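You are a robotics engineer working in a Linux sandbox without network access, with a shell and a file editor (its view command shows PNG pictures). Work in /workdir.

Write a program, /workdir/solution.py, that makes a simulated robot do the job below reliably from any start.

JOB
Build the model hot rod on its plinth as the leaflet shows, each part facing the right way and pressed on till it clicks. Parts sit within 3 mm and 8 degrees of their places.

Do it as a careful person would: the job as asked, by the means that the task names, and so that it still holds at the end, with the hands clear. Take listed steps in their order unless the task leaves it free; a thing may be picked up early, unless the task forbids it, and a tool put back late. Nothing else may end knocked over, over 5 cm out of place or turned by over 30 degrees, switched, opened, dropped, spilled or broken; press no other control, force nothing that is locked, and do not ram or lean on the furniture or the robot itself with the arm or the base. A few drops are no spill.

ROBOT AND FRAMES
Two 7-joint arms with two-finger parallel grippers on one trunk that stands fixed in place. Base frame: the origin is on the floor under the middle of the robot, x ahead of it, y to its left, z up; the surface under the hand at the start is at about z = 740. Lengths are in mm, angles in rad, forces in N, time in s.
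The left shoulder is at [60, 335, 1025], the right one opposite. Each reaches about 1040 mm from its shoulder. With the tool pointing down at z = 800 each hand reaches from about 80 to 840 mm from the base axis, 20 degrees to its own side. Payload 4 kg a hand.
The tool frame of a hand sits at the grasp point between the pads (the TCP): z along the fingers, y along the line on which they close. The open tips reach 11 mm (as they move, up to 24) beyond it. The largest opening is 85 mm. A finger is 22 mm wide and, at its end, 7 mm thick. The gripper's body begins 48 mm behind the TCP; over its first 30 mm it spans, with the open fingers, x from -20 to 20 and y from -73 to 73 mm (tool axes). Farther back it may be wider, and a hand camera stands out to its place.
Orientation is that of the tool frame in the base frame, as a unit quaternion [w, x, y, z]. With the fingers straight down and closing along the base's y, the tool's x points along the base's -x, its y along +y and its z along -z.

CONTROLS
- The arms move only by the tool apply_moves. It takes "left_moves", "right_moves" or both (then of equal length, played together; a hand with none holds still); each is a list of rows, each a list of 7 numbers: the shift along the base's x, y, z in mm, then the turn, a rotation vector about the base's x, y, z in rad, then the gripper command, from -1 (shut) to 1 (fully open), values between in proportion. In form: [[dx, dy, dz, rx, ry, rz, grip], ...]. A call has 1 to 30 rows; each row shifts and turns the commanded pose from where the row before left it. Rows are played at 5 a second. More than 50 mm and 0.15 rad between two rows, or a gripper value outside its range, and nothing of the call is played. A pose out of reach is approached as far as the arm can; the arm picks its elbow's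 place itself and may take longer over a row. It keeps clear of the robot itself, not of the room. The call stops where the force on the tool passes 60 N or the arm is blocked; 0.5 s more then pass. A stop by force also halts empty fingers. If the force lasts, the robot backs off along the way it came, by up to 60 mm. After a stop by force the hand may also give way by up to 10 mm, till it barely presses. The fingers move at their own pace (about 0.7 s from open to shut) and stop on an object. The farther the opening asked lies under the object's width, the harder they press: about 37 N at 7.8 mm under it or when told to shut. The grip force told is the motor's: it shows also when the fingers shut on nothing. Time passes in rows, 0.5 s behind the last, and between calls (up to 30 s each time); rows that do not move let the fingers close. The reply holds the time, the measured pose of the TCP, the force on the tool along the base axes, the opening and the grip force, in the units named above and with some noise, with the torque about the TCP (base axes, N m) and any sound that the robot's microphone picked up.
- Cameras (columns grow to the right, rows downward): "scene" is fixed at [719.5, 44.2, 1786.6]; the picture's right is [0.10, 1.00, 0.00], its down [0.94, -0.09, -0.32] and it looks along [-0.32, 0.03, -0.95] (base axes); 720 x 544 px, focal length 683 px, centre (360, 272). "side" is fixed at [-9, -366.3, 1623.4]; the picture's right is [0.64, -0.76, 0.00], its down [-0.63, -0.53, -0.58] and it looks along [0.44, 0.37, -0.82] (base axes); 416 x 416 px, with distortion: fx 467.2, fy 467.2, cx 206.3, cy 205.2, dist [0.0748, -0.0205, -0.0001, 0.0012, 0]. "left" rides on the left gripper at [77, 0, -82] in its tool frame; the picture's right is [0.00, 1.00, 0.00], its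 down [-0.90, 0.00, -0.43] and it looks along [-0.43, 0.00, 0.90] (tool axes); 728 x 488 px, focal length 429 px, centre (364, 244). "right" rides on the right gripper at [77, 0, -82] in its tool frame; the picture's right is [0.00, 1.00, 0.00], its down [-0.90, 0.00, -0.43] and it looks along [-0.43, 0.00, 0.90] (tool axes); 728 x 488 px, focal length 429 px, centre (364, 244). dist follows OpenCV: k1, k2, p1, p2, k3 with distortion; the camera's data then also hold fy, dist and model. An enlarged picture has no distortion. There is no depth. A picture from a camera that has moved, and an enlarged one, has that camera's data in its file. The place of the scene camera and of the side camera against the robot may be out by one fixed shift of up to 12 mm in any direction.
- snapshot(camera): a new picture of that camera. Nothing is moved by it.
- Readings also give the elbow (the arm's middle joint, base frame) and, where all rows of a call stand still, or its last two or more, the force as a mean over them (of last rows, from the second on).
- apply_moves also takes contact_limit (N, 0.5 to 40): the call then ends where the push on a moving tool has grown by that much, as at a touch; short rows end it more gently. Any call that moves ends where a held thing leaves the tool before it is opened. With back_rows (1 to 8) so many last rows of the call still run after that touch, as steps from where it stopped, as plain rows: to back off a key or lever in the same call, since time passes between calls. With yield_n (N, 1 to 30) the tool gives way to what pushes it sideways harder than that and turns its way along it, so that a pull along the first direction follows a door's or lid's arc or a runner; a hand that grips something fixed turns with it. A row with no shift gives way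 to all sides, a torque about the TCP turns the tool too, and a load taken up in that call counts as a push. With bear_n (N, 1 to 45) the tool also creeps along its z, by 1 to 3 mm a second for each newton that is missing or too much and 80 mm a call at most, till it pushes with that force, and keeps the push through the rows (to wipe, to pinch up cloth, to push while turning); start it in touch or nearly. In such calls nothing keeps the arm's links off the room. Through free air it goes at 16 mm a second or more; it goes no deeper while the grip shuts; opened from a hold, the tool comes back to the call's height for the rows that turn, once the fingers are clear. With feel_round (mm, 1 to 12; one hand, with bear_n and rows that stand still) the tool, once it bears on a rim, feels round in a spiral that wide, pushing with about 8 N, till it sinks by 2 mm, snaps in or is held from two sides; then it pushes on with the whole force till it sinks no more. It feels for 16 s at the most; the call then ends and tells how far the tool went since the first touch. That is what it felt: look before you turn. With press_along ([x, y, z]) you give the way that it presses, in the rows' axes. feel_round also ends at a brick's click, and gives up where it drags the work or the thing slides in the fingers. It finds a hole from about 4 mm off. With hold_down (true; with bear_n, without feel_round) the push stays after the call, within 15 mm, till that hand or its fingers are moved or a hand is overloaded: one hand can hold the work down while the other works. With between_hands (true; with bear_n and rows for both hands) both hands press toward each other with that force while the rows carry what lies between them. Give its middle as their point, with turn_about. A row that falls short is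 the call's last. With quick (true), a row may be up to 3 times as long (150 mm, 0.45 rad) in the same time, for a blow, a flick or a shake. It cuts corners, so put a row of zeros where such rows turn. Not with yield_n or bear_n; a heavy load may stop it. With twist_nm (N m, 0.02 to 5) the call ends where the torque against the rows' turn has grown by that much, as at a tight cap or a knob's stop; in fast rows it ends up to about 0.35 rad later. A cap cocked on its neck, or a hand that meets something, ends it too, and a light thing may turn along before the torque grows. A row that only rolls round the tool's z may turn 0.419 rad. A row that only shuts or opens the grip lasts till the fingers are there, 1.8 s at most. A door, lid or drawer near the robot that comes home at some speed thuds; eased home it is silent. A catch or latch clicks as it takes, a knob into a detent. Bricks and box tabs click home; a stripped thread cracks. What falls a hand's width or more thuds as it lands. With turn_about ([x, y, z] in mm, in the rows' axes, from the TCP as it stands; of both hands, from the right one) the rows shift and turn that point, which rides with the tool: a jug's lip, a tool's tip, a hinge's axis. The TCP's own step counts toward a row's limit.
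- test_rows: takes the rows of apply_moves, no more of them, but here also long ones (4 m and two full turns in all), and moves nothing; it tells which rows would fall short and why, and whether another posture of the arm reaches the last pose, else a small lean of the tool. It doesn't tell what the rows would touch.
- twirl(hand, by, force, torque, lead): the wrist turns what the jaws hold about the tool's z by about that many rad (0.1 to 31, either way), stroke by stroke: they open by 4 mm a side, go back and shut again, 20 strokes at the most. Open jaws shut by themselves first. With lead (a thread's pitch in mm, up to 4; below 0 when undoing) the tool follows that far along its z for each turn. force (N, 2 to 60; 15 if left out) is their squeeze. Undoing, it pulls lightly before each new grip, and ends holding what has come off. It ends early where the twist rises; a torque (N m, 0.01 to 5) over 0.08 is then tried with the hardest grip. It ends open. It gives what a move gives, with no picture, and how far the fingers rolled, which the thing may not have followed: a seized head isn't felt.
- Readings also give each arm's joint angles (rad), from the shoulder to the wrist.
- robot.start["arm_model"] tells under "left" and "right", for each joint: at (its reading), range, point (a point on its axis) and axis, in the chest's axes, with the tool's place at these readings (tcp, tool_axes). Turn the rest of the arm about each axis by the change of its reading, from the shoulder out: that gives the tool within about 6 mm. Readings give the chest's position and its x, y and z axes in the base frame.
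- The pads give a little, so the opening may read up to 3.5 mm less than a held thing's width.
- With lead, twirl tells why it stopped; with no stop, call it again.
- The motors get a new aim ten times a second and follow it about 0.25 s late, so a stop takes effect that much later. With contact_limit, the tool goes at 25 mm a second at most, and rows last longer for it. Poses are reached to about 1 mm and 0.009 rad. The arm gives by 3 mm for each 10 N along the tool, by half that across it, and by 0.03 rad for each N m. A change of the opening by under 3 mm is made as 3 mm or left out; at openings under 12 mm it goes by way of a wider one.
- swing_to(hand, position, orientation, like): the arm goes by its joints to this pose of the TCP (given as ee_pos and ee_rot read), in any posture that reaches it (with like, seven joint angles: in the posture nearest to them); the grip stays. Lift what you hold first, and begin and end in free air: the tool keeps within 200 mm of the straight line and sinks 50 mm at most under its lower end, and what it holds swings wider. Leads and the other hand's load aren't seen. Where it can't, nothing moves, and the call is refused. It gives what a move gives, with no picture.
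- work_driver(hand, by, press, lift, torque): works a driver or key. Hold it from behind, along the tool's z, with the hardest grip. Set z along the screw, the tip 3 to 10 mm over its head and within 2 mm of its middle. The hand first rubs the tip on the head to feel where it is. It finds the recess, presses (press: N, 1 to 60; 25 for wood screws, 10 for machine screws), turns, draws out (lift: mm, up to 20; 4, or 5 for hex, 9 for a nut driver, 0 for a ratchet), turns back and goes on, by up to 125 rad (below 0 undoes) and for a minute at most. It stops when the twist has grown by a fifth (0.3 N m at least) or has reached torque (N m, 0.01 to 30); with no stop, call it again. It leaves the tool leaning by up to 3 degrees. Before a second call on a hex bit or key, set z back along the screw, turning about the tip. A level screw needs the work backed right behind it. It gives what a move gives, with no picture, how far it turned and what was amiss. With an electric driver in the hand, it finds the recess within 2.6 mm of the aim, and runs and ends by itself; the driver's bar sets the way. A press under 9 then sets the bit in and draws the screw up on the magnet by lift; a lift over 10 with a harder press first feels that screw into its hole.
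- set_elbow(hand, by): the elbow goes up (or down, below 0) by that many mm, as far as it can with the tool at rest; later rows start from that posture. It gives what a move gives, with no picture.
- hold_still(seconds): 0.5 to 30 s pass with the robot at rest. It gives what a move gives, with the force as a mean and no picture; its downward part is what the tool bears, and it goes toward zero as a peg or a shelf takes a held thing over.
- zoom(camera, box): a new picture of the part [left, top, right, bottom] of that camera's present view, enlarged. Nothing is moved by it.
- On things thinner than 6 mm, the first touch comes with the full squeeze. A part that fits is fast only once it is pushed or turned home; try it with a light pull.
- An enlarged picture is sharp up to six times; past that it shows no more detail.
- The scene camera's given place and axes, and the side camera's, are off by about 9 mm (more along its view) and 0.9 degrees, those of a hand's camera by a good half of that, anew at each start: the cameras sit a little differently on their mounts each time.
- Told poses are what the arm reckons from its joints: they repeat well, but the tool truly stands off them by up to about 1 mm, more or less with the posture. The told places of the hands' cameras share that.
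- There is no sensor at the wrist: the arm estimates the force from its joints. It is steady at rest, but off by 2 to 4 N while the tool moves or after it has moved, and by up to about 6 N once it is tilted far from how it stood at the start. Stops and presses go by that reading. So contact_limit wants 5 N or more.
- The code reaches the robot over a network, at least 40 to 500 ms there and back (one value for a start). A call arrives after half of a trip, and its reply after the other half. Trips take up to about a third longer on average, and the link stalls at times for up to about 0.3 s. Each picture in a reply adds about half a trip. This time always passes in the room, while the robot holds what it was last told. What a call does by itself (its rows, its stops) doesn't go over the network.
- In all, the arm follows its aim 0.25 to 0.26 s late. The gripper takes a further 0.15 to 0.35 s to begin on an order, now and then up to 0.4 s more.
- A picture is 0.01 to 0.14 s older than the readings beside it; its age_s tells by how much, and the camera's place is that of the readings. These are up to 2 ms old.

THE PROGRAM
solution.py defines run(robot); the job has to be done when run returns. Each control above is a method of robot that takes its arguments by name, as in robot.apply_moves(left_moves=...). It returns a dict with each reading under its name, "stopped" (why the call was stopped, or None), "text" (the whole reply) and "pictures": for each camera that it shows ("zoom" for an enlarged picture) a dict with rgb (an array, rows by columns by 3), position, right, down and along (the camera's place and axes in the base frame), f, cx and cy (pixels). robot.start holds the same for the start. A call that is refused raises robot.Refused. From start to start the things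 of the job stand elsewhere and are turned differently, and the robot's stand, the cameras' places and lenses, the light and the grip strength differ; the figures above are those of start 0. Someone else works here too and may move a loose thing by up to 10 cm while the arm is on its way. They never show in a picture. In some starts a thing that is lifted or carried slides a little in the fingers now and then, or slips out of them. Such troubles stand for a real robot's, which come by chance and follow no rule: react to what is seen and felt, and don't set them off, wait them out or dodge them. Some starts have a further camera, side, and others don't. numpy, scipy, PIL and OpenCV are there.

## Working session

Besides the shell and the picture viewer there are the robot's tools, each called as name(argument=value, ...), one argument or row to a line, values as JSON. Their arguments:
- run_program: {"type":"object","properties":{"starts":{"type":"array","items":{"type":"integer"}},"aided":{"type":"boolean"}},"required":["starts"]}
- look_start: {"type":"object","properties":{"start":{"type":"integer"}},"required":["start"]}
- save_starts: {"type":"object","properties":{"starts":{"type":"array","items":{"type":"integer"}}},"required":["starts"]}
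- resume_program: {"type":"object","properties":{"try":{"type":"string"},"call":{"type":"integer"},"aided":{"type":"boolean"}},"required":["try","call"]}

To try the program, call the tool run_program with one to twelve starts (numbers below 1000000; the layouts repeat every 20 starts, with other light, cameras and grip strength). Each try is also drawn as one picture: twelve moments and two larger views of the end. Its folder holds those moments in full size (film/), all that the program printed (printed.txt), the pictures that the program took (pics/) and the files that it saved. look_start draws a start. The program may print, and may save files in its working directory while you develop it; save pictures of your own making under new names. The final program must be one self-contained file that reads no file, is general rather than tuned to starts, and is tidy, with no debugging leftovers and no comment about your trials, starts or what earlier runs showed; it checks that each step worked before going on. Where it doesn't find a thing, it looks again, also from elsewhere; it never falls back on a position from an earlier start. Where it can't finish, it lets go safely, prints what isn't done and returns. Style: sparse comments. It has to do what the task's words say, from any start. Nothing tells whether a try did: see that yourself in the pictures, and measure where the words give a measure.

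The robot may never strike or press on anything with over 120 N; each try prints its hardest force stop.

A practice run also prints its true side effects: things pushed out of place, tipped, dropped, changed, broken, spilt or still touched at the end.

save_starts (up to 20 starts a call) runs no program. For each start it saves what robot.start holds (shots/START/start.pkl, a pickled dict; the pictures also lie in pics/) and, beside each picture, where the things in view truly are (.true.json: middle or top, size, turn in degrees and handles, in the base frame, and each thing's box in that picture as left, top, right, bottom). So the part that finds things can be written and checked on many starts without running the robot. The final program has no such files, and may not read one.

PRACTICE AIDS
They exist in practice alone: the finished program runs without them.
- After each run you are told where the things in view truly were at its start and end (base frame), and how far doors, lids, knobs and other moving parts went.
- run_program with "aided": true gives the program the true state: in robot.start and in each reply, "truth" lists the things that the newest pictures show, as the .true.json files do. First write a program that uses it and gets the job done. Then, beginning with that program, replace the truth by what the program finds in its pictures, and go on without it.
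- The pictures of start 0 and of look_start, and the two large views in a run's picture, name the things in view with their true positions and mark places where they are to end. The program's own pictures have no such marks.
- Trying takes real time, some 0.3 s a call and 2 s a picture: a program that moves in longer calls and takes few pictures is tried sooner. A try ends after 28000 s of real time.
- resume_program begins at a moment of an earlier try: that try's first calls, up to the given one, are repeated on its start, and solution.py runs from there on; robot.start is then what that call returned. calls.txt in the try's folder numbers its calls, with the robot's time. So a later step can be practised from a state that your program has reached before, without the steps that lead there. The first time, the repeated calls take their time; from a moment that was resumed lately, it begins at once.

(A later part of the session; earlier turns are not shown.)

```bash
cd /workdir; cat src/f_hand.py src/h_grasps.py
```

```text
class Trouble(Exception):
    """A step did not go as planned."""


class NoWay(Trouble):
    """An arm cannot get to where it is wanted."""


class Hemmed(NoWay):
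    """A part cannot be taken where it lies."""


class Lost(Trouble):
    """A part cannot be found."""


class Unclear(Trouble):
    """A picture does not show how a part is held."""


class Hand:
    """One arm with its gripper and camera."""

    def __init__(self, cell, name):
        self.cell, self.name, self.arm = cell, name, Arm(cell.reading, name)
        self.side = 1 if name == 'left' else -1
        self.correction, self.wood = np.eye(4), None
        self.command = 85.0
        self.held, self.hold, self.width = None, None, 0.0
        self.seeds = np.random.default_rng(1).uniform(self.arm.lower, self.arm.limits, (400, 7))
        self.seeds[:, 1] = abs(self.seeds[:, 1]) * 0.6
        self.seeds[:, 0] *= 0.4
        self.seeds[:, 2] *= 0.5

    @property
    def other(self):
        return self.cell.hands[HANDS[self.side > 0]]

    @property
    def T(self):
        return reading_pose(self.cell.reading, self.name)

    @property
    def q(self):
        return np.array(self.cell.reading[self.name + '_joint angles'])

    @property
    def opening(self):
        return float(np.clip(self.cell.reading[self.name + '_grip_width'], 0, 85))

    @property
    def force(self):
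        return np.array(self.cell.reading[self.name + '_ft_force'])

    @property
    def is_empty(self):
        return self.opening < max(self.width - 8, 1.5)

    @property
    def load(self):
        return [(self.held.kind.shape, self.T @ self.hold)] if self.held else []

    @property
    def own_spheres(self):
        """Spheres round the hand and its load, in the tool frame."""
        spheres = hand_spheres(self.opening)
        if self.held:
            shape = self.held.kind.shape
            spheres = np.vstack([spheres, np.r_[apply(self.hold, shape.centre), shape.radius]])
        return spheres

    def spheres(self, q):
        """Centres and radii of spheres round the hand, its load and the arm, for each posture."""
        T, joints, _ = self.arm.forward(q)
        local = self.own_spheres
        links = [joints[:, a] + t * (joints[:, b] - joints[:, a])
                 for a, b, n in ((6, 5, 2), (5, 3, 6), (3, 1, 6)) for t in np.arange(n) / n]
        centres = local[:, :3] @ T[:, :3, :3].transpose(0, 2, 1) + T[:, None, :3, 3]
        radii = np.r_[local[:, 3], 44, 48, 58, [50] * 5, 66, [52] * 5]
        return np.concatenate([centres, np.stack(links, 1)], 1), radii

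    def clearance(self, q, low=False, other_q=None):
        """Room to the things and to the other arm; in low postures the hand itself is among the things."""
        centres, radii = self.spheres(q)
        room = self.cell.room(centres, 30 if low else CLUTTER) - radii
        theirs, their_radii = self.other.spheres(self.other.q if other_q is None else other_q)
        apart = np.linalg.norm(centres[:, :, None] - theirs.reshape(-1, 3), axis=3) - np.tile(their_radii, len(theirs))
        return np.minimum(room[:, -12 if low else 0:].min(1), (apart.min(2) - radii).min(1))

    def strain(self, q):
        """What speaks against a posture: joints near their ends, a straight arm, a low elbow, a long way."""
        elbow = self.arm.forward(q)[1][:, 3]
        return (40 * np.maximum(0.45 - self.arm.margin(q), 0) ** 2 + 3 * np.maximum(0.7 - q[:, 3], 0)
                + np.maximum(1330 - elbow[:, 2], 0) / 120 + np.maximum(230 - self.side * elbow[:, 1], 0) / 80
                + 2 * np.maximum(0.25 - abs(q[:, 5]), 0) + 0.12 * abs(q - self.q).sum(1))

    def postures(self, goals, seeds=8, room=8, low=False, other_q=None):
        """For each tool pose the easiest clear posture and its strain (inf if there is none)."""
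        goals = np.reshape(goals, (-1, 4, 4))
        starts = np.vstack([self.q, self.seeds[:seeds - 1]])
        q, reached = self.arm.solve(np.repeat(goals, seeds, 0), np.tile(starts, (len(goals), 1)), 30, ease=0.35)
        cost = np.full(len(q), np.inf)
        k = np.flatnonzero(reached & (self.arm.margin(q) > 0.08))
        if len(k):
            cost[k] = np.where(self.clearance(q[k], low, other_q) > room, self.strain(q[k]), np.inf)
        best = np.arange(len(goals)) * seeds + cost.reshape(-1, seeds).argmin(1)
        return q[best], cost[best]

    def above(self, tools):
        """The tool poses, each raised into free air."""
        local, raised, lifts = self.own_spheres, np.array(tools), np.arange(0, 260, 10)
        centres = local[:, :3] @ raised[:, :3, :3].transpose(0, 2, 1) + raised[:, None, :3, 3]
        free = (self.cell.room(centres + lifts[:, None, None, None] * Z) - local[:, 3]).min(2) > 12
        raised[:, 2, 3] += lifts[np.where(free.any(0), free.argmax(0), -1)]
        return raised

    def access(self, tools, backs, other_q=None):
        """For tool poses among the things: postures in free air and down there, and their strain."""
        low, strain = self.postures(tools, low=True, other_q=other_q)
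        entries = np.array(tools)
        entries[:, :3, 3] += backs
        high, reached = self.arm.solve(self.above(entries), low)
        reached &= (self.arm.margin(high) > 0.08) & (self.clearance(high, other_q=other_q) > 6)
        return high, low, np.where(reached & (abs(high - low).max(1) < 1), strain, np.inf)

    def is_clear(self, a, b, room):
        """Whether the swing between two postures keeps its distance, less so near its ends."""
        q = np.linspace(a, b, int(abs(b - a).max() / 0.05) + 3)
        found = self.clearance(q)
        tool = self.spheres(q)[0][:, :2].mean(1)
        allowed = [found[k] - 3 + 0.15 * np.linalg.norm(tool - tool[k], axis=1) for k in (0, -1)]
        return bool((found >= np.minimum(room, np.minimum(*allowed))).all())

    def detours(self, ends):
        """Postures to pass through: the ends drawn back in several ways, and others at random."""
        ways = np.array([(-30, 0, 70), (-80, 0, 150), (0, 120, 30), (-120, 100, 220), (-60, 260, 120)]) * (1, self.side, 1)
        goals = np.array([shifted(T, way) for T in self.arm.forward(ends)[0] for way in ways])
        drawn, reached = self.arm.solve(goals, np.repeat(ends, len(ways), 0))
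        scatter = np.random.default_rng(0).normal(size=(50, 7)) * np.linspace(0.3, 1, 50)[:, None]
        others = ends.mean(0) + scatter * [0.6, 0.5, 0.6, 0.5, 1, 1, 0.5]
        return np.vstack([drawn[reached], np.clip(others, self.arm.lower + 0.2, self.arm.limits - 0.2)])

    def route(self, goal, room=25):
        """Postures that lead to the goal, the goal last."""
        ends = np.array([self.q, goal])
        if self.is_clear(*ends, room):
            return [goal]
        vias = self.detours(ends)
        stops, clear = np.vstack([ends, vias[self.clearance(vias) > room]]), set()
        lengths = np.linalg.norm((stops[:, None] - stops) * [1, 1, 1, 1, 0.6, 0.6, 0.3], axis=2) + 0.2
        while (after := dijkstra(lengths, indices=1, return_predecessors=True)[1])[0] >= 0:
            path = [0]
            while path[-1] != 1 and ((leg := (path[-1], after[path[-1]])) in clear or self.is_clear(*stops[list(leg)], room)):
                clear.add(leg)
                path.append(leg[1])
            if path[-1] == 1:
                return stops[path[1:]]
            lengths[leg] = lengths[leg[::-1]] = 0
        raise NoWay(f'no clear way for the {self.name} arm')

    def swing(self, goal, splits=2):
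        T = self.arm.forward(goal)[0][0]
        path = self.arm.forward(np.linspace(self.q, goal, 9))[0][:, :3, 3]
        if splits == 0 or np.linalg.norm(path - np.linspace(path[0], path[-1], 9), axis=1).max() < 60:
            x, y, z, w = Rotation.from_matrix(T[:3, :3]).as_quat()
            try:
                return self.cell.call('swing_to', hand=self.name, position=T[:3, 3].tolist(),
                                      orientation=[w, x, y, z], like=goal.tolist())
            except self.cell.robot.Refused as refusal:
                if splits == 0:
                    raise NoWay(f'swing refused: {refusal}')
        self.swing((self.q + goal) / 2, splits - 1)
        return self.swing(goal, splits - 1)

    def travel(self, goal):
        """Goes to a posture through free air."""
        for stop in self.route(goal):
            reply = self.swing(stop)
            if reply['stopped']:
                raise Trouble(f'the {self.name} arm was stopped: {reply["stopped"]}')

    def rows(self, shift, twist=np.zeros(3), step=30.0, count=1):
        n = int(max(count, np.ceil(np.linalg.norm(shift) / step), np.ceil(np.linalg.norm(twist) / 0.12)))
        return [(np.r_[shift, twist] / n).tolist() + [self.command / 42.5 - 1]] * n

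    def play(self, rows, **options):
        while True:
            reply = self.cell.call('apply_moves', **{self.name + '_moves': rows[:30]}, **options)
            rows = rows[30:]
            if reply['stopped'] or not rows:
                return reply

    def move(self, T, step=30.0, **options):
        """Goes to a tool pose in a straight line."""
        now = self.T
        twist = turn_vector(T[:3, :3] @ now[:3, :3].T)
        return self.play(self.rows(T[:3, 3] - now[:3, 3], twist, step), **options)

    def glide(self, T, touch=None):
        """A straight move that has to arrive; with touch it gives up at that much contact."""
        reply = self.move(T, **({'contact_limit': touch} if touch else {}))
        if reply['stopped'] or gap(self.T, T)[0] > 4:
            raise Trouble(f'the {self.name} hand did not get through: {reply["stopped"] or "out of reach"}')

    def shift(self, by, step=30.0, **options):
        return self.play(self.rows(np.asarray(by, float), step=step), **options)

    def feed(self, goal, way, unloaded, force):
        """Moves along a way toward a pose till the push reaches a force; gives how far short of it the hand stays."""
        if (short := (goal[:3, 3] - self.T[:3, 3]) @ way) > 5:
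            self.shift((short + 1) * way, step=1.0, contact_limit=6)
        for _ in range(25):
            short = (goal[:3, 3] - self.T[:3, 3]) @ way
            if short < 1.2 or (unloaded - self.force) @ way > force:
                break
            self.shift(1.8 * way, step=0.9)
        note('fed', short, self.T[:3, 3] - goal[:3, 3], self.force)
        return short

    def withdraw(self):
        """Rises into free air; an empty hand first backs out along its fingers."""
        if not self.held and self.above([self.T])[0, 2, 3] > self.T[2, 3] + 15:
            self.move(self.T @ pose(-40 * Z), step=10.0)
        self.move(self.above([self.T])[0])

    def set_opening(self, opening):
        self.command = float(np.clip(opening, 0, 85))
        return self.play(self.rows(np.zeros(3), count=3))

    def zoom(self, point, radius, tiles):
        """The view round a point, put together from tiles x tiles enlarged pictures."""
        wide = self.cell.robot.start['pictures'][self.name]
        size = np.array(wide['rgb'].shape[1::-1])
        q = apply(inverse(self.T @ CAMERA @ self.correction), point)
        eighths = np.clip(np.ceil(16 * wide['f'] * radius / q[2] / size[1] / tiles), 1, 8 // tiles)
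        tile = (size * eighths / 8).astype(int)
        middle = wide['f'] * q[:2] / q[2] + [wide['cx'], wide['cy']]
        corner = np.clip(middle - tile * tiles / 2, 0, size - tile * tiles).astype(int)
        boxes = [[np.r_[corner + tile * (i, j), corner + tile * (i + 1, j + 1)].tolist() for i in range(tiles)]
                 for j in range(tiles)]
        grid = [[self.cell.robot.zoom(camera=self.name, box=b)['pictures']['zoom'] for b in row] for row in boxes]
        return grid[0][0] if tiles == 1 else dict(grid[0][0], rgb=stitched([[p['rgb'] for p in row] for row in grid]))

    def look(self, point=None, radius=None, tiles=1, settle=True):
        """A picture from this hand: the whole view, or enlarged round a point."""
        if settle:
            self.cell.call('hold_still', seconds=0.5)
        if point is None:
            picture = self.cell.robot.snapshot(camera=self.name)['pictures'][self.name]
        else:
            picture = self.zoom(point, radius, tiles)
        view = View(picture, self.correction)
        view.hand, view.tool = self, self.T
        view.blockers = [(fingers(round(self.opening)), self.T), (gripper(round(self.other.opening)), self.other.T)]
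        return view

    def go_any(self, goals):
        """Travels to the easiest of these tool poses, if there is one."""
        q, cost = self.postures(np.array(goals), seeds=5, room=25)
        for k in np.argsort(cost)[:3]:
            if cost[k] < 9:
                try:
                    self.travel(q[k])
                    return True
                except NoWay:
                    continue
        return False

    def go_view(self, point, direction, distance, rolls=(0, 0.4, -0.4, np.pi), high=0.1):
        """Takes the camera to where it sees the point along the direction, high in its picture."""
        eye, axes = point - distance * unit(direction), frame(direction, X)
        return self.go_any([pose(eye, axes @ turn(roll * Z) @ turn(-high * X)) @ inverse(CAMERA) for roll in rolls])

    def park(self):
        place = np.array([300, 450 * self.side, 1030])
        if np.linalg.norm(self.T[:3, 3] - place) > 20:
            self.go_any([pose(place, turn(a * Z) @ DOWN) for a in np.arange(8) * np.pi / 4])


# ---------------------------------------------------------------- ways to hold a part

HALF_ROLL = pose(R=turn(np.pi * Z))
STEEPEST, REGRASP, SPARE, ROOMY = 1.26, 4.0, 9, 12.0


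def pinches(shape, axis):
    """Sound pinches along an axis, each as (tool pose on the part, width, middle of contact, its spread)."""
    u = across(axis)
    steps = np.arange(-np.ceil(shape.radius), shape.radius) + 0.5
    cells = (steps[:, None, None] * u + steps[:, None] * np.cross(axis, u)).reshape(-1, 3)
    cells += shape.centre - axis * (shape.centre @ axis)
    low, high = shape.spans(cells, axis)
    cells, low, high = (values[low < high] for values in (cells, low, high))
    found, pitch = [], np.sqrt(len(cells)) / 18 + 0.5
    for angle in np.arange(48) * np.pi / 24:
        R = frame(turn(angle * axis) @ u, axis)
        x, _, z = (cells @ R).T
        sides = np.arange(-12, 13) * 1.3 * pitch + (x.min() + x.max()) / 2
        sides, tips = (v.reshape(-1, 1) for v in np.meshgrid(sides, np.arange(z.min() + 5, z.max() + 8, pitch)))

        def faces(margin):
            under = (abs(x - sides) < 11 + margin) & (z < tips + margin)
            return np.where(under, low, 99).min(1), np.where(under, high, -99).max(1)

        (bottom, top), (outer_bottom, outer_top) = faces(-1.5), faces(1.5)
        contact = (abs(x - sides) < 11) & (z < tips) & (low < bottom[:, None] + 0.6) & (high > top[:, None] - 0.6)
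        sound = (outer_top - top < 0.25) & (bottom - outer_bottom < 0.25) & (contact.sum(1) > 5)
        sound &= ~((abs(x - sides) < 20) & (z < tips - 40)).any(1) & (top - bottom < 76)
        for k in np.flatnonzero(sound):
            width, level, touched = top[k] - bottom[k], (top[k] + bottom[k]) / 2, cells[contact[k]]
            found.append((pose(R @ (sides[k, 0], level, tips[k, 0] - tip_reach(width)), R), width,
                          touched.mean(0) + level * axis, np.sqrt(touched.var(0).sum())))
    return found


def tilt_of(tools):
    return np.arccos(np.clip(-tools[..., 2, 2], -1, 1))


@lru_cache(None)
def swept_hand(width):
    """The space that the gripper needs to close on a thing of this width, and points on its surface."""
    opening = min(width + SPARE, 85)
    pad = box(11, (width / 2, opening / 2 + 7.5), (tip_reach(opening) - 37.5, tip_reach(width)))
    solid = Solid([pad, pad * [1, -1, 1]] + gripper(opening).pieces[2:])
    fine, coarse = solid.surface(3.0)[0], solid.surface(9.0)[0]
    return solid, np.vstack([fine[fine[:, 2] > -40], coarse[coarse[:, 2] <= -40], *solid.pieces[:2]])


def tightest(tool, width, things):
    """The least room between the gripper and the things, with a point and its distance that prove it."""
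    solid, points = swept_hand(round(width))
    points = apply(tool, points)
    found = (ROOMY, np.zeros(3), ROOMY)
    for shape, T in things:
        local = apply(inverse(T), points)
        near = np.flatnonzero(((local > shape.low - ROOMY) & (local < shape.high + ROOMY)).all(1))
        if not len(near):
            continue
        apart = shape.distance(local[near])
        if shape in (MAT, RACK):
            apart = np.where(apart > 0, 3 * apart + 1.3, apart)
        if apart.min() < found[0]:
            found = (apart.min(), points[near[apart.argmin()]], max(apart.min(), 0))
        if shape not in (MAT, RACK) and apart.min() < found[0] + 4:
            theirs = apply(T, shape.edge_points)
            apart = solid.distance(apply(inverse(tool), theirs))
            if apart.min() < found[0]:
                found = (apart.min(), theirs[apart.argmin()], 0)
    return found


def floor_cost(tools, width, floor):
    """What speaks against each of these tool poses over a floor of this height."""
    solid = swept_hand(round(width))[0]
    tilt, room = tilt_of(tools), (tools[:, 2, :3] @ solid.outermost.T).min(1) + tools[:, 2, 3] - floor
    return np.where((tilt < STEEPEST) & (room > 0.1), tilt ** 2 + 2 / np.maximum(room, 1), np.inf)


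def room_cost(room):
    return np.where(room > 1.2, 5 / np.maximum(room, 1), np.inf)


class Grasps:
    """All pinches on a kind of part, what speaks against each, and how they turn it over on the table."""

    def __init__(self, kind):
        found = [pinch for axis in kind.pinch_axes for pinch in pinches(kind.shape, axis)]
        found += [(G @ HALF_ROLL, *rest) for G, *rest in found]
        self.tools, self.widths, middles, spreads = (np.array(v) for v in zip(*found))
        self.by_width = [(w, np.flatnonzero(self.widths.round() == w)) for w in np.unique(self.widths.round())]
        self.family = np.unique(self.tools[:, :3, :3].round(3) + 0.0, axis=0, return_inverse=True)[1].ravel()
        on_pad = np.einsum('nji,nj->ni', self.tools[:, :3, :3], middles - self.tools[:, :3, 3])
        depths = np.minimum(tip_reach(self.widths) - on_pad[:, 2], 12 - abs(on_pad[:, 0])).clip(1, 12)
        self.costs = (5 / (np.minimum(spreads, 7) + 0.5) + 9 / depths
                      + 0.03 * np.linalg.norm(middles - kind.shape.centre, axis=1))
        axes = self.tools[:, :3, 1]
        lever = np.linalg.norm(np.cross(middles * [1, 1, 0], axes), axis=1)
        self.push_costs = np.where(abs(axes[:, 2]) < 0.3, 0.4 * lever / (spreads + 1), np.inf)
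        self.push_costs += 4 * kind.round * (self.tools[:, 2, 0] < 0)  # a camera over the car is in the other hand's way
        faces = [face for face in kind.faces if face[1] > 0.11] + [(X, 0)] * kind.round
        self.rests = [resting(kind.shape, frame(up, across(up)).T) for up, _ in faces]
        self.releases = [(k, T, 0.3 / (topple + 0.1)) for k, (T, (_, topple)) in enumerate(zip(self.rests, faces))]
        for k, (up, topple) in enumerate(faces):
            self.releases += [(k, resting(kind.shape, self.rests[k][:3, :3] @ turn(lean * axis)), 0.3 / topple + 2)
                              for axis in kind.pinch_axes if abs(axis @ up) < 0.25 and topple > 0.25
                              for lean in min(0.26, 0.55 * topple) * np.array([1, -1])]
        self.taking = np.array([self.floor_costs(T, 0) for T in self.rests]) + self.costs
        self.leaving = np.array([self.floor_costs(T, 0) + cost + REGRASP for _, T, cost in self.releases])

    def floor_costs(self, T, floor):
        costs = np.empty(len(self.tools))
        for width, k in self.by_width:
            costs[k] = floor_cost(T @ self.tools[k], width, floor)
        return costs

    def mount_costs(self, T):
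        tilt = tilt_of(T @ self.tools)
        return np.where(tilt < 0.9, 25 * tilt ** 2 + self.push_costs, np.inf)


class Rooms:
    """Upper bounds on the room that each grasp has at one pose of the part, made exact on demand."""

    def __init__(self, grasps, T, things, wanted):
        self.grasps, self.tools, self.things = grasps, T @ grasps.tools, things
        self.bounds = np.where(wanted, ROOMY, 0)
        self.exact = ~wanted

    def settle(self, k):
        """Works out grasp k, and what follows for the others; tells whether that was known already."""
        if self.exact[k]:
            return True
        room, point, apart = tightest(self.tools[k], self.grasps.widths[k], self.things)
        for width, j in self.grasps.by_width:
            j = j[(self.bounds[j] > max(apart, 1.2)) & ~self.exact[j]]
            if len(j):
                local = np.einsum('nji,nj->ni', self.tools[j, :3, :3], point - self.tools[j, :3, 3])
                self.bounds[j] = np.minimum(self.bounds[j], swept_hand(round(width))[0].distance(local).clip(0) + apart)
        self.bounds[k], self.exact[k] = room, True
        return False


class Kind:
    """A kind of part: it is best pressed on over its crown, and twins are the turns that leave it as it is."""

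    def __init__(self, name, side, model, pinch_axes, crown, twins=(0,), depth=5.0):
        self.name, self.side, self.pinch_axes, self.crown, self.depth = name, side, pinch_axes, crown, depth
        self.shape = Shape(*model)
        self.twins = [pose(R=turn(a * Z)) for a in twins]
        self.round = len(twins) > 2

    @cached_property
    def faces(self):
        return resting_faces(self.shape)

    @cached_property
    def templates(self):
        return Templates(self.shape)

    @cached_property
    def grasps(self):
        return Grasps(self)

    @cached_property
    def turns(self):
        ups = [turn(a * Y) @ Z for a in np.linspace(0, np.pi, 17)] if self.round else sphere_points(250)
        return upright_on(ups, 36)

    def same(self, A, B, distance=3.0, angle=0.3):
        return any(np.less(gap(A @ twin, B, self.shape.centre), (distance, angle)).all() for twin in self.twins)


SPINS, HALF_TURNS = np.arange(24) * np.pi / 12, (0, np.pi)
NARROW = Kind('narrow wheel', 'left', wheel_model(20.0, 12.0), [Y], (0, 0, 12), SPINS, 8.7)
WIDE = Kind('wide wheel', 'right', wheel_model(24.9, 22.0), [Y], (0, 0, 22), SPINS, 18.5)
ENGINE = Kind('engine block', 'left', engine_model(), [X, Y], (0, 0, 35))
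BLOWER = Kind('blower', 'left', blower_model(), [X, Y, Z], (0, 0, 20))
SCOOP = Kind('air scoop', 'left', scoop_model(), [X, Y, Z], (2, 0, 18))
RADIATOR = Kind('radiator', 'left', radiator_model(), [X, Y], (0, 0, 44))
LAMPS = Kind('headlamp bar', 'left', lamps_model(), [X, Y, Z], (0, 0, 12))
EXHAUST = Kind('exhaust', 'left', exhaust_model(), [X, Y], (0, -5, 31))
BODY = Kind('body', 'right', body_model(), [X, Y], (0, 0, 9))
SEAT = Kind('seat', 'right', seat_model(), [X, Y, Z], (-5, 0, 11))
COLUMN = Kind('steering column', 'right', column_model(), [X, Y], (-3, 0, 42))
WINDSCREEN = Kind('windscreen', 'right', windscreen_model(), [X, Y], (0, 0, 33), HALF_TURNS)
ROLL_BAR = Kind('roll bar', 'right', roll_bar_model(), [X, Y], (0, 0, 64), HALF_TURNS)
TANK = Kind('tank', 'right', tank_model(), [X, Y], (0, 0, 35), HALF_TURNS)
EASIEST_FIRST = [BODY, ENGINE, SCOOP, RADIATOR, TANK, ROLL_BAR, WIDE, NARROW, EXHAUST, SEAT, BLOWER, WINDSCREEN,
                 LAMPS, COLUMN]

ENGINE_TOP, BLOWER_TOP, FLOOR, DASH = DECK + 30, DECK + 44.7, DECK + 8.5, DECK + 30.4
LEAFLET = [(kind, pose((x, side * y, z), frame(side * Y, side * X)))
           for kind, (x, y, z) in ((NARROW, FRONT_AXLE), (WIDE, REAR_AXLE)) for side in (1, -1)] + [
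    (ENGINE, pose((-48, 0, DECK))),
    (EXHAUST, pose((-48, -31, DECK))), (EXHAUST, pose((-48, 31, DECK)) @ HALF_ROLL),
    (BLOWER, pose((-48, 0, ENGINE_TOP))), (SCOOP, pose((-48, 0, BLOWER_TOP))),
    (LAMPS, pose((-104, 0, DECK))), (RADIATOR, pose((-87, 0, DECK))),
    (BODY, pose((26, 0, DECK))),
    (COLUMN, pose((9, -12.5, FLOOR))), (SEAT, pose((40, -12.5, FLOOR))), (SEAT, pose((40, 12.5, FLOOR))),
    (WINDSCREEN, pose((-6, 0, DASH))),
    (TANK, pose((97, 0, DECK))), (ROLL_BAR, pose((73, 0, DECK)))]
```

```bash
cd /workdir; cat src/h_kcell.py src/i_survey.py src/d_gripper.py src/b_kit.py src/b_parts.py
```

```text
# ---------------------------------------------------------------- the work cell

CLUTTER = 75
CAR_ZONE = Solid([box(135, 62, (0, 118))])
STAND_ZONE = Shape([('any', np.vstack([box((-3, 400), 212, (0, 8)), box((153, 400), 212, (260, 270))]))], step=10)
ANY_STAND = Solid([box((530, 1100), (-450, 550), (TABLE, TABLE + 275))])


class Part:
    """A loose part; its pose is None while it is not known."""

    def __init__(self, kind, T=None):
        self.kind, self.T, self.last_seen = kind, T, None
        self.sure = self.given_up = False
        self.routes, self.rests, self.presses = None, [], 0

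    @property
    def centre(self):
        return apply(self.T, self.kind.shape.centre)


class Cell:
    """The robot, and what is known of the things on the table."""

    def __init__(self, robot):
        self.robot, self.reading = robot, robot.start
        self.clicks, self.popped = 0, False
        self.hands = {name: Hand(self, name) for name in HANDS}
        self.plinth = self.stand = None
        self.mats, self.boards = {}, []
        self.parts = [Part(kind) for kind, _ in LEAFLET]
        self.built, self.car = [(CHASSIS, np.eye(4))], CHASSIS

    def call(self, control, **arguments):
        self.reading = getattr(self.robot, control)(**arguments)
        heard = str(self.reading.get('heard'))
        self.clicks += heard.count('snap') - heard.count('pop')
        self.popped |= 'pop' in heard
        return self.reading

    @property
    def has_clicked(self):
        """Whether the part in hand and all before it have clicked on."""
        return self.clicks >= len(self.built)

    def room(self, points, clutter=CLUTTER):
        """Distance from the space that the things on the table may take up."""
        zones = [(ANY_STAND, np.eye(4)) if self.stand is None else (STAND_ZONE, self.stand)]
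        if len(self.built) > 5:
            zones.append((CAR_ZONE, self.plinth))
        flat = points.reshape(-1, 3)
        apart = [flat[:, 2] - TABLE - clutter] + [zone.distance(apply(inverse(T), flat)) for zone, T in zones]
        return np.min(apart, 0).reshape(points.shape[:-1])

    def loose(self, without=None):
        return [(part.kind.shape, part.T) for part in self.parts if part.T is not None and part is not without]

    def fixtures(self):
        return [(STAND_ZONE, self.stand)] + [(shape, self.plinth @ place) for shape, place in self.built]

    def things(self, without=None):
        return self.boards + self.fixtures() + self.loose(without)

    def floor_at(self, point, margin=25):
        """The height of the floor at a point, counting the boards that reach well beyond it."""
        on_board = any((abs(apply(inverse(T), point)[:2]) < shape.high[:2] - margin).all() for shape, T in self.boards)
        return TABLE + BOARD * on_board

    def add_to_car(self, part, place):
        self.parts.remove(part)
        self.clicks, self.popped = len(self.built), False
        self.built.append((part.kind.shape, place))
        self.car = Assembly(self.built)


# ---------------------------------------------------------------- getting to know the table

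def slanted(tilt, bearing):
    """The direction that leans from straight down by tilt toward the bearing."""
    return np.array([np.sin(tilt) * np.cos(bearing), np.sin(tilt) * np.sin(bearing), -np.cos(tilt)])


def overview(cell, by):
    views = []
    for hand in cell.hands.values():
        for x, y, direction in ((540, 60, (0.5, -0.2 * hand.side, -1)), (450, 310, (0.35, 0, -1))):
            if hand.go_view(np.array([x, 40 + y * hand.side, TABLE]) + by, direction, 480):
                views.append(hand.look())
    return views


def find_roughly(cell):
    """Looks for the plinth and the leaflet's stand behind it, from further places if need be."""
    views = [hand.look(settle=False) for hand in cell.hands.values()]
    for by in ((0, 0, 0), (-90, 0, 0), (60, 0, 30)):
        views += overview(cell, by)
        guesses = sweep(views, CHASSIS, (480, 40), (240, 330), np.arange(0, 360, 4), 4)
        support, plinth = best_of((rough_support(views, CHASSIS, T), T) for T in guesses)
        guesses = sweep(views, STAND, plinth[:2, 3] + (190, 0), (130, 200), np.arange(-24, 25, 3), 4)
        stand_support, stand = best_of((rough_support(views, STAND, T), T) for T in guesses)
        note('rough', support, stand_support)
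        if support > 0.42 and stand_support > 0.3:
            break
    if support < 0.38:
        raise Trouble('the plinth is not to be seen')
    cell.plinth, cell.stand = plinth, stand
    grid = table_grid(plinth[:2, 3], (120, 400), 10)
    for hand in cell.hands.values():
        hand.wood = np.median(np.vstack([on_grid(view, view.softened, grid, TABLE)[on_grid(view, view.free, grid, TABLE) > 0]
                                         for view in views if view.hand is hand]), axis=0)
    return views


def calibrate_cameras(cell, views):
    close, middle = [], apply(cell.plinth, (0, 0, 45))
    for hand in list(cell.hands.values())[::-1]:
        hand.other.park()
        for yaw, tilt, height in ((0, 0.15, 190), (1.4, 0, 105), (0, -0.2, 110), (-1.4, 0, 180)):
            axes = [turn(-tilt * Y) @ turn((yaw + a) * Z) @ DOWN for a in (0, 0.3, -0.3)]
            if hand.go_any([pose(middle - R @ (77 - 0.38 * (height + 82), 0, height), R) for R in axes]):
                close.append(hand.look(middle, 110, tiles=2))
    plinth = best_of((rough_support(close, CHASSIS, T), T) for T in (cell.plinth, cell.plinth @ HALF_ROLL))[1]
    cell.plinth = calibrate(close + [v for v in views if share_shown(v, CHASSIS, plinth) > 0.7], plinth)[0]
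    for view in views:
        view.T = view.told @ view.hand.correction
    cell.stand = best_fit(views, STAND, [cell.stand])[1]


def find_board(cell, views, shape, middle, half, degrees):
    views = [view.behind([(STAND, cell.stand), (CHASSIS, cell.plinth)] + cell.boards) for view in views]
    support, T = best_fit(views, shape, sweep(views, shape, middle, half, degrees, 3))
    note('board', support, T)
    return T if support > 0.2 else None


def look_over(hand, point, radius, distance, count=4):
    """Enlarged views of a patch of the table from several sides."""
    hand.other.park()
    views = []
    for tilt, bearing in ((0.5, 1.3), (0.5, 0), (0.5, -1.3), (0.1, np.pi), (0.45, 0.65), (0.45, -0.65), (0.2, 0)):
        if len(views) < count and hand.go_view(point, slanted(tilt, bearing * hand.side), distance):
            views.append(hand.look(point, radius, tiles=2 if radius > 100 else 1).behind(hand.load))
    if not views:
        raise NoWay(f'the {hand.name} camera cannot get over {point.round()}')
    return views


def take_stock(cell, views, middle, half, wanted):
    """Checks the parts that should lie in a patch of the table, and searches it for those wanted that are missing."""
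    views = [view.behind([(STAND_ZONE, cell.stand), (cell.car, cell.plinth)]) for view in views]
    for part in cell.parts:
        if part.T is not None and (abs(part.centre[:2] - middle) < half).all():
            shape, others = part.kind.shape, [view.behind(cell.loose(part)) for view in views]
            if sum(share_shown(view, shape, part.T) for view in others) > 1.5:
                T = fit(others, shape, part.T)
                part.last_seen, part.T = part.centre, T if judge(others, shape, T)[1] > 0.22 else None
    missing = [part for part in cell.parts if part.T is None and wanted(part) and part not in (
        hand.held for hand in cell.hands.values())]
    floors = [TABLE, TABLE + BOARD]
    if (abs(cell.plinth[:2, 3] - middle) < np.add(half, 60)).all() and any(part.last_seen is not None for part in missing):
        floors += [TABLE + 15.6, TABLE + DECK + 4]
    views = [view.behind(cell.loose()) for view in views]
    for kind, T in search_patch(views, [part.kind for part in missing], middle, half, floors):
        part = next(part for part in missing if part.kind is kind and part.T is None)
        part.T, part.sure = T, False
        note('found', kind.name, T)


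def survey(cell):
    wide = find_roughly(cell)
    calibrate_cameras(cell, wide)
    for hand in cell.hands.values():
        likely, degrees = cell.plinth[:2, 3] + (20, 290 * hand.side), np.arange(-9, 10, 3)
        mat = find_board(cell, wide, MAT, likely, (130, 150), degrees)
        middle = (likely if mat is None else mat[:2, 3]) + (-30, 0)
        views = look_over(hand, np.r_[middle, TABLE + 15], 230, 470)
        mat = cell.mats[hand.name] = find_board(cell, views + wide, MAT, middle + (30, 0), (90, 90), degrees)
        if mat is None:
            raise Trouble(f'the {hand.name} mat is not to be seen')
        cell.boards.append((MAT, mat))
        rack = find_board(cell, views + wide, RACK, mat[:2, 3] + (-175, 0), (60, 130), np.arange(-36, 37, 4))
        cell.boards += [] if rack is None else [(RACK, rack)]
        take_stock(cell, views, mat[:2, 3] + (-30, 0), (190, 180), lambda part: part.kind.side == hand.name)


def search_for(cell, part):
    """Looks for a missing part where it was last, and then all over the table; tells whether it is found."""
    sides = sorted(cell.mats, key=lambda name: name != part.kind.side)
    mats = [cell.mats[name][:2, 3] + (-30, 0) for name in sides]
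    patches = [] if part.last_seen is None else [(part.last_seen[:2], 130)]
    patches += [(mats[0], 200), (cell.plinth[:2, 3] + (-40, 0), 200), (mats[1], 200)]
    patches += [(mats[0] + (x, y), 150) for x in (-110, 130) for y in (-130, 130)]
    for middle, half in patches:
        hand = cell.hands['left' if middle[1] > cell.plinth[1, 3] else 'right']
        try:
            views = look_over(hand, np.r_[middle, TABLE + 15], half + 10, 170 + 1.5 * half)
        except NoWay:
            continue
        take_stock(cell, views, middle, (half, half), lambda other: other.last_seen is not None or other is part)
        if part.T is not None:
            break
    part.given_up = part.T is None
    return not part.given_up


def level(T):
    return pose((*T[:2, 3], TABLE), frame(Z, T[:3, 1]))


def refit_car(cell, views):
    """Takes the car's pose afresh from these pictures; tells whether they bear it out."""
    found = []
    for reaches in ((2, 1, 0.6), (5, 2.5, 1.2, 0.6), (14, 7, 3, 1.2, 0.6)):
        stiffness = springs((reaches[0], reaches[0], 0.8), (0.004, 0.004, reaches[0] / 100))
        T = fit(views, cell.car, cell.plinth, reaches, stiffness, level(cell.plinth), starts=16)
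        found.append((firm(*edge_support(views, cell.car, T)) - 0.03 * len(found), T))
        if found[-1][0] > 0.5:
            break
    support, T = best_of(found)
    note('car', support, [f[0] for f in found], apply(inverse(cell.plinth), T[:3, 3]), np.degrees(turn_vector(T[:3, :3] @ cell.plinth[:3, :3].T)), show=(views, cell.car, T))
    if support > 0.27:
        cell.plinth = T
    return support > 0.27


def search_for_car(cell, hand):
    views = look_over(hand, cell.plinth[:3, 3] + 30 * Z, 230, 470, count=3)
    views = [view.behind([(STAND_ZONE, cell.stand)]) for view in views]
    guesses = sweep(views, CHASSIS, cell.plinth[:2, 3], (130, 130), np.arange(0, 360, 4), 4)
    support, T = best_fit(views, cell.car, [cell.plinth] + guesses + [T @ HALF_ROLL for T in guesses])
    if support < 0.25:
        raise Trouble('the car is not to be seen')
    cell.plinth = T


# ---------------------------------------------------------------- the gripper

DOWN = np.diag([-1.0, 1.0, -1.0])
CAMERA = pose((76.6, 0, -82.0), frame((-np.sin(0.4451), 0, np.cos(0.4451)), (-1, 0, 0)))


def tip_reach(opening):
    """How far beyond the TCP the finger tips stand at this opening."""
    return np.sqrt(57.5 ** 2 - (opening / 2 - 5.7) ** 2) - 33.0


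def link(a, b, half_width, radius):
    return np.vstack([rod((-half_width, *p), (half_width, *p), radius, 8) for p in (a, b)])


@lru_cache(None)
def gripper(opening):
    """The hand as a solid in its tool frame; the two pads come first."""
    y, tip = opening / 2, tip_reach(opening)
    swing = 0.8 * (1 - opening / 85)
    knuckle, joint = (y + 7.5, tip - 44.5), (y + 25.5, tip - 51)
    crank = (30.6 + 31.7 * np.cos(swing - 0.117), -83.5 + 31.7 * np.sin(swing - 0.117))
    finger = [box(11, (y, y + 7.5), (tip - 37.5, tip)),
              box(7.5, (y + 7, y + 13), (tip - 38, tip - 5)),
              link(knuckle, joint, 13.5, 6.5),
              link(knuckle, (13.2, -77.5), 17, 6.5),
              link(joint, crank, 16, 6.5),
              link(crank, (30.6, -83.5), 7, 8)]
    body = [np.vstack([box(15, 22, (-49, -48)), box(20, 43, (-102, -78))]),
            lathe((0, 0, 0), Z, [(-100, 39), (-180, 39), (-215, 47), (-300, 47)], 12),
            box((-57, -30), 19, (-123, -83)),
            np.vstack([box((64, 99), 18, (-118, -83)), box((35, 36), 6, (-130, -116))]),
            box((30, 77), 47, (-172, -133))]
    return Solid([piece * [1, side, 1] for piece in finger for side in (1, -1)] + body)


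@lru_cache(None)
def fingers(opening):
    """What the hand's own camera can see of it."""
    return Solid(gripper(opening).pieces[:13])


def hand_spheres(opening):
    """Rows of x, y, z and radius that cover the hand."""
    y, tip = opening / 2, tip_reach(opening)
    sides = [(0, y + 6, tip - 9, 15), (0, y + 7, tip - 28, 16), (0, y + 16, tip - 48, 23),
             (0, 52, -74, 29), (55, 24, -152, 35)]
    return np.array([(x, s * y, z, r) for x, y, z, r in sides for s in (1, -1)] + [
        (0, 0, -72, 33), (0, 0, -120, 44), (0, 0, -170, 46), (-42, 0, -103, 30), (81, 0, -100, 29)])


# ---------------------------------------------------------------- the kit
# The car's nose points along -x. A part's origin is the middle of its socket's mouth.

TABLE, BOARD, DECK = 740.0, 8.0, 49.0
FRONT_AXLE, REAR_AXLE = (-88, 36, 37.9), (76, 33, 42.9)
HOLD_DOWN_SPOTS = [(x, 15, DECK) for x in range(-98, 99, 14)] + [(x, y, 15.6) for x in (-125, 124) for y in (0, 30)]


def chassis_shape():
    pieces = [('wood', box(134.5, 61.6, (0, 15.6))), ('frame', box((-110.5, 108.5), 17.1, (45, DECK)))]
    pieces += [('steel', peg(x, 0, DECK, a, b)) for x, a, b in (
        (-104, 2.5, 6), (-87, 2.5, 8), (-48, 10, 5), (26, 14, 8), (73, 2.5, 10), (97, 4, 6))]
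    pieces += [('black', rod((x, 0, 15.6), (x, 0, 45), 5.9)) for x in (-50, 40)]
    for (x, y, z), radius, end, paint in ((FRONT_AXLE, 2.6, 44.7, 'steel'), (REAR_AXLE, 4.1, 51.5, 'frame')):
        pieces.append((paint, rod((x, 2.7 - y, z), (x, y - 2.7, z), radius)))
        for out in (Y, -Y):
            pieces += [('steel', lathe((x, 0, z), out, [(y - 2.7, 6.4), (y, 6.4)])),
                       ('steel', lathe((x, 0, z), out, [(y, 2.25), (end - 0.9, 2.25), (end, 1.35)]))]
    for s in (1, -1):
        pieces += [('frame', box((-111.6, 109.6), (s * 17.1, s * 22.65), (41.1, 48.35))),
                   ('frame', box((-65.8, -30.2), (s * 22.65, s * 36.9), (43.9, DECK))),
                   ('steel', peg(-48, s * 31, DECK, 9, 2.45))]
    return Shape(pieces, step=2.5)


def stand_shape():
    lean = turn(0.535 * Y)
    cells = [(None, panel(0, (y - 100, y), (z, z + 88)) @ lean.T) for y in (200, 100, 0, -100) for z in (14, 102, 190)]
    return Shape([('white', box((0, 3), 210, (3, 309)) @ lean.T)], cells, step=8)


CHASSIS, STAND = chassis_shape(), stand_shape()
MAT = Shape([('wood', box(99.6, 119.6, (0, BOARD)))], step=5)
RACK = Shape([('wood', box(25.6, 81.6, (0, BOARD)))], step=5)


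def wheel_model(radius, width):
    """The hole is at z = 0, the whitewall at z = width."""
    tyre = lathe((0, 0, 0), Z, [(0, radius - 2.6), (2.6, radius), (width - 2.6, radius), (width, radius - 2.6)], 32)
    inner = [('yellow', circle((0, 0, 0), Z, 0.59 * radius, 24)), ('any', circle((0, 0, 0), Z, 2.6, 12))]
    outer = [(paint, circle((0, 0, width), Z, share * radius, 24)) for paint, share in (('white', 0.78), ('hub', 0.59))]
    return [('black', tyre)], inner + outer


def engine_model():
    length, waist, knee, top = 20.0, 12.0, 15.0, 30.1
    vee = mirrored([(x, y, z) for x in (-length, length) for y, z in ((waist, knee), (20.3, 23.4), (12.0, top))])
    bell = mirrored([(x, y, z) for x, y, span in ((length, 11.4, (1.4, 22.6)), (30.7, 6.1, (2.5, 12.3))) for z in span])
    cover = box(17.5, 3.3, 1.1) @ turn(-0.73 * X).T + [0, 16.8, 27.6]
    pulley = lathe((0, 0, 12.3), X, [(x, 6.8) for x in (-24.4, -21.1)])
    return [('orange', box(length, waist, (0, knee))), ('orange', vee), ('steel', bell), ('black', pulley),
            ('steel', cover), ('steel', cover * [1, -1, 1]), ('steel', peg(0, 0, top, 6.9, 4.0))], [socket(10.3, 5.3)]


def blower_model():
    length, width, top, shaft, belt = 14.7, 9.9, 14.7, 8.0, -20.9
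    ribs = [(None, panel((x - 0.6, x + 0.6), (y, y), (2.2, 14.4))) for x in np.arange(-3, 4) * 4.0 for y in (width, -width)]
    return [('steel', box(length, width, (0, top))), ('steel', peg(0, 0, top, 6.0, 3.0)),
            ('steel', rod((-length, 0, shaft), (belt, 0, shaft), 2.9)),
            ('black', rod((-24.2, 0, shaft), (belt, 0, shaft), 6.4))], [socket(7.3, 4.4)] + ribs


def scoop_model():
    foot, front, rear, wide, slim = 7.5, -16.1, 12.0, 13.0, 7.3
    hood = mirrored([(front, wide, foot), (front, wide, 17.8), (-2.8, 11.9, 17.3), (rear, slim, 10.7), (rear, slim, foot)])
    holes = [('red', circle((front, y * 7.9, 13.0), X, 3.6, 12)) for y in (-1, 0, 1)]
    return [('blue', box(9.8, 7.7, (0, foot))), ('blue', hood)], [socket(6.3, 3.3)] + holes


def radiator_model():
    depth, width, top = 6.0, 17.0, 41.9
    shell = mirrored([(x, y, z) for x in (-depth, depth) for y, z in ((width, 0), (width, 34.1), (14.1, 38.9), (5.1, top))])
    grille = 'grille', panel((-depth, -depth), 13.1, (7.1, 34.0))
    return [('brass', shell), ('steel', rod((0, 0, top), (0, 0, 44.6), 2.4))], [socket(2.8, 8.4), grille]


def lamps_model():
    spread, bar = 22.0, np.array([0.2, 0, 9.8])
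    lamp = lathe((0, spread, 15.6), X, [(-5.2, 7.0), (-2.2, 6.6), (2.2, 5.4), (5.5, 2.0)])
    return [('steel', box(5.7, 10.7, (0, 11.5))), ('steel', rod(bar - spread * Y, bar + spread * Y, 1.5, 10)),
            ('any', lamp), ('any', lamp * [1, -1, 1])], [socket(2.9, 6.3)]


def exhaust_model():
    """The pipes bend toward -y."""
    top, root, bore = 9.5, 1.0, 3.1
    path = np.array([(0, root, top), (0, root, 18.9), (0, -6.9, 29.1)])
    places = (np.arange(4)[:, None] - 3 / 2) * 8.4 * X
    pipes = [('white', piece + at) for piece in tube(path, bore, 10) for at in places]
    mouths = [('black', circle(path[2] + at, path[2] - path[1], 2.3, 10)) for at in places]
    return [('white', box(16.9, 5.9, (0, top)))] + pipes, [socket(9.3, 2.8)] + mouths


def body_model():
    front, dash, back, rear, inner, outer, floor, dash_top = -37.6, -26.0, 35.0, 38.0, 25.6, 28.6, 8.5, 30.4
    wall, seat = box((dash, back), (inner, outer), (floor, 28.2)), peg(14, 25 / 2, floor, 5, 4)
    pieces = [('red', piece) for piece in (
        box((front, rear), outer, (0, floor)), box((front, dash), outer, (floor, dash_top)),
        box((back, rear), outer, (floor, 32.2)), wall, wall * [1, -1, 1])]
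    pieces += [('steel', piece) for piece in (
        seat, seat * [1, -1, 1], peg(-17, -25 / 2, floor, 3, 3), peg(-32, 0, dash_top, 2, 12))]
    return pieces, [socket(14.3, 8.3), ('black', panel((dash, back), inner, (floor, floor)))]


def seat_model():
    width, front, back, rear, cushion, edge = 10.8, -12.5, 9.6, 17.2, 10.0, 2.2
    ball = np.vstack([circle(edge * np.sin(a) * X, X, edge * np.cos(a), 12) for a in np.radians([-90, -60, -30, 0, 30, 60, 90])])
    rest = (box((back + edge, rear - edge), width - edge, (7, 43.5 - edge))[:, None] + ball).reshape(-1, 3)
    seams = [(None, panel((front + 1, back - 1), (y, y + 4), (cushion, cushion))) for y in (-6, 2)]
    return [('cream', piece) for piece in (
        box((front, 11.7), width, (0, cushion)), box((11, rear), width, (0, 6.8)), rest,
        box((back - 0.9, back), 9.8, (cushion, 40.8)))], [socket(5.3, 4.3)] + seams


def column_model():
    top, hub = 10.4, np.array([4.7, 0, 36.7])
    ring = circle(hub, turn(0.44 * Y) @ Z, 10.0, 16)
    rim = tube(np.vstack([ring[-1:], ring, ring[:2]]), 1.4, 12)[1:-1]
    return [('black', box(7.2, 6.8, (0, top))), ('steel', rod((0, 0, top), hub, 1.7, 10))] + [
        ('black', piece) for piece in rim], [socket(3.3, 3.3)]


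def windscreen_model():
    """What shows of the chrome frame is the glint along its middle."""
    foot, width, height, corner = 7.4, 24.3, 31.2, 1.5
    side = np.array([(0, width, foot), (0, width, height - corner), (0, width - corner, height)])
    path = np.vstack([side, side[::-1] * [1, -1, 1]])
    faint = [('glass', piece) for piece in [box(1 / 2, width - 1, (foot, height - 1)), *tube(path, 3 / 2)]]
    return [('steel', piece) for piece in [box(5.4, 25.7, (0, foot)), *tube(path, 0.4)]] + faint, [socket(2.5, 12.3)]


def roll_bar_model():
    foot, width, height, bend, rung = 8.5, 20.1, 62.0, 8.6, 35.9
    side = np.array([(0, width, foot)] + [(0, width - bend * (1 - np.cos(a)), height - bend * (1 - np.sin(a)))
                                          for a in np.radians([0, 30, 60, 90])])
    hoop = tube(np.vstack([side, side[::-1] * [1, -1, 1]]), 2.5)
    return [('yellow', piece) for piece in (
        box(5.9, 23.9, (0, foot)), rod((0, -width, rung), (0, width, rung), 2.2, 12), *hoop)], [socket(2.8, 10.3)]


def tank_model():
    axis, radius = 19.5, 12.0
    drum = mirrored(lathe((0, 0, axis), Y, [(18.1, radius), (20.2, 7.9), (21.2, 3.0)], 24))
    bands = [(None, circle((0, side * y, axis), Y, radius + 1 / 20, 24)) for side in (1, -1) for y in (8.9, 11.1)]
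    return [('black', box(9.7, 12.8, (0, 9.9))), ('green', drum),
            ('steel', rod((0, 0, axis + radius), (0, 0, 34.6), 3.0))], [socket(4.3, 6.3)] + bands
```

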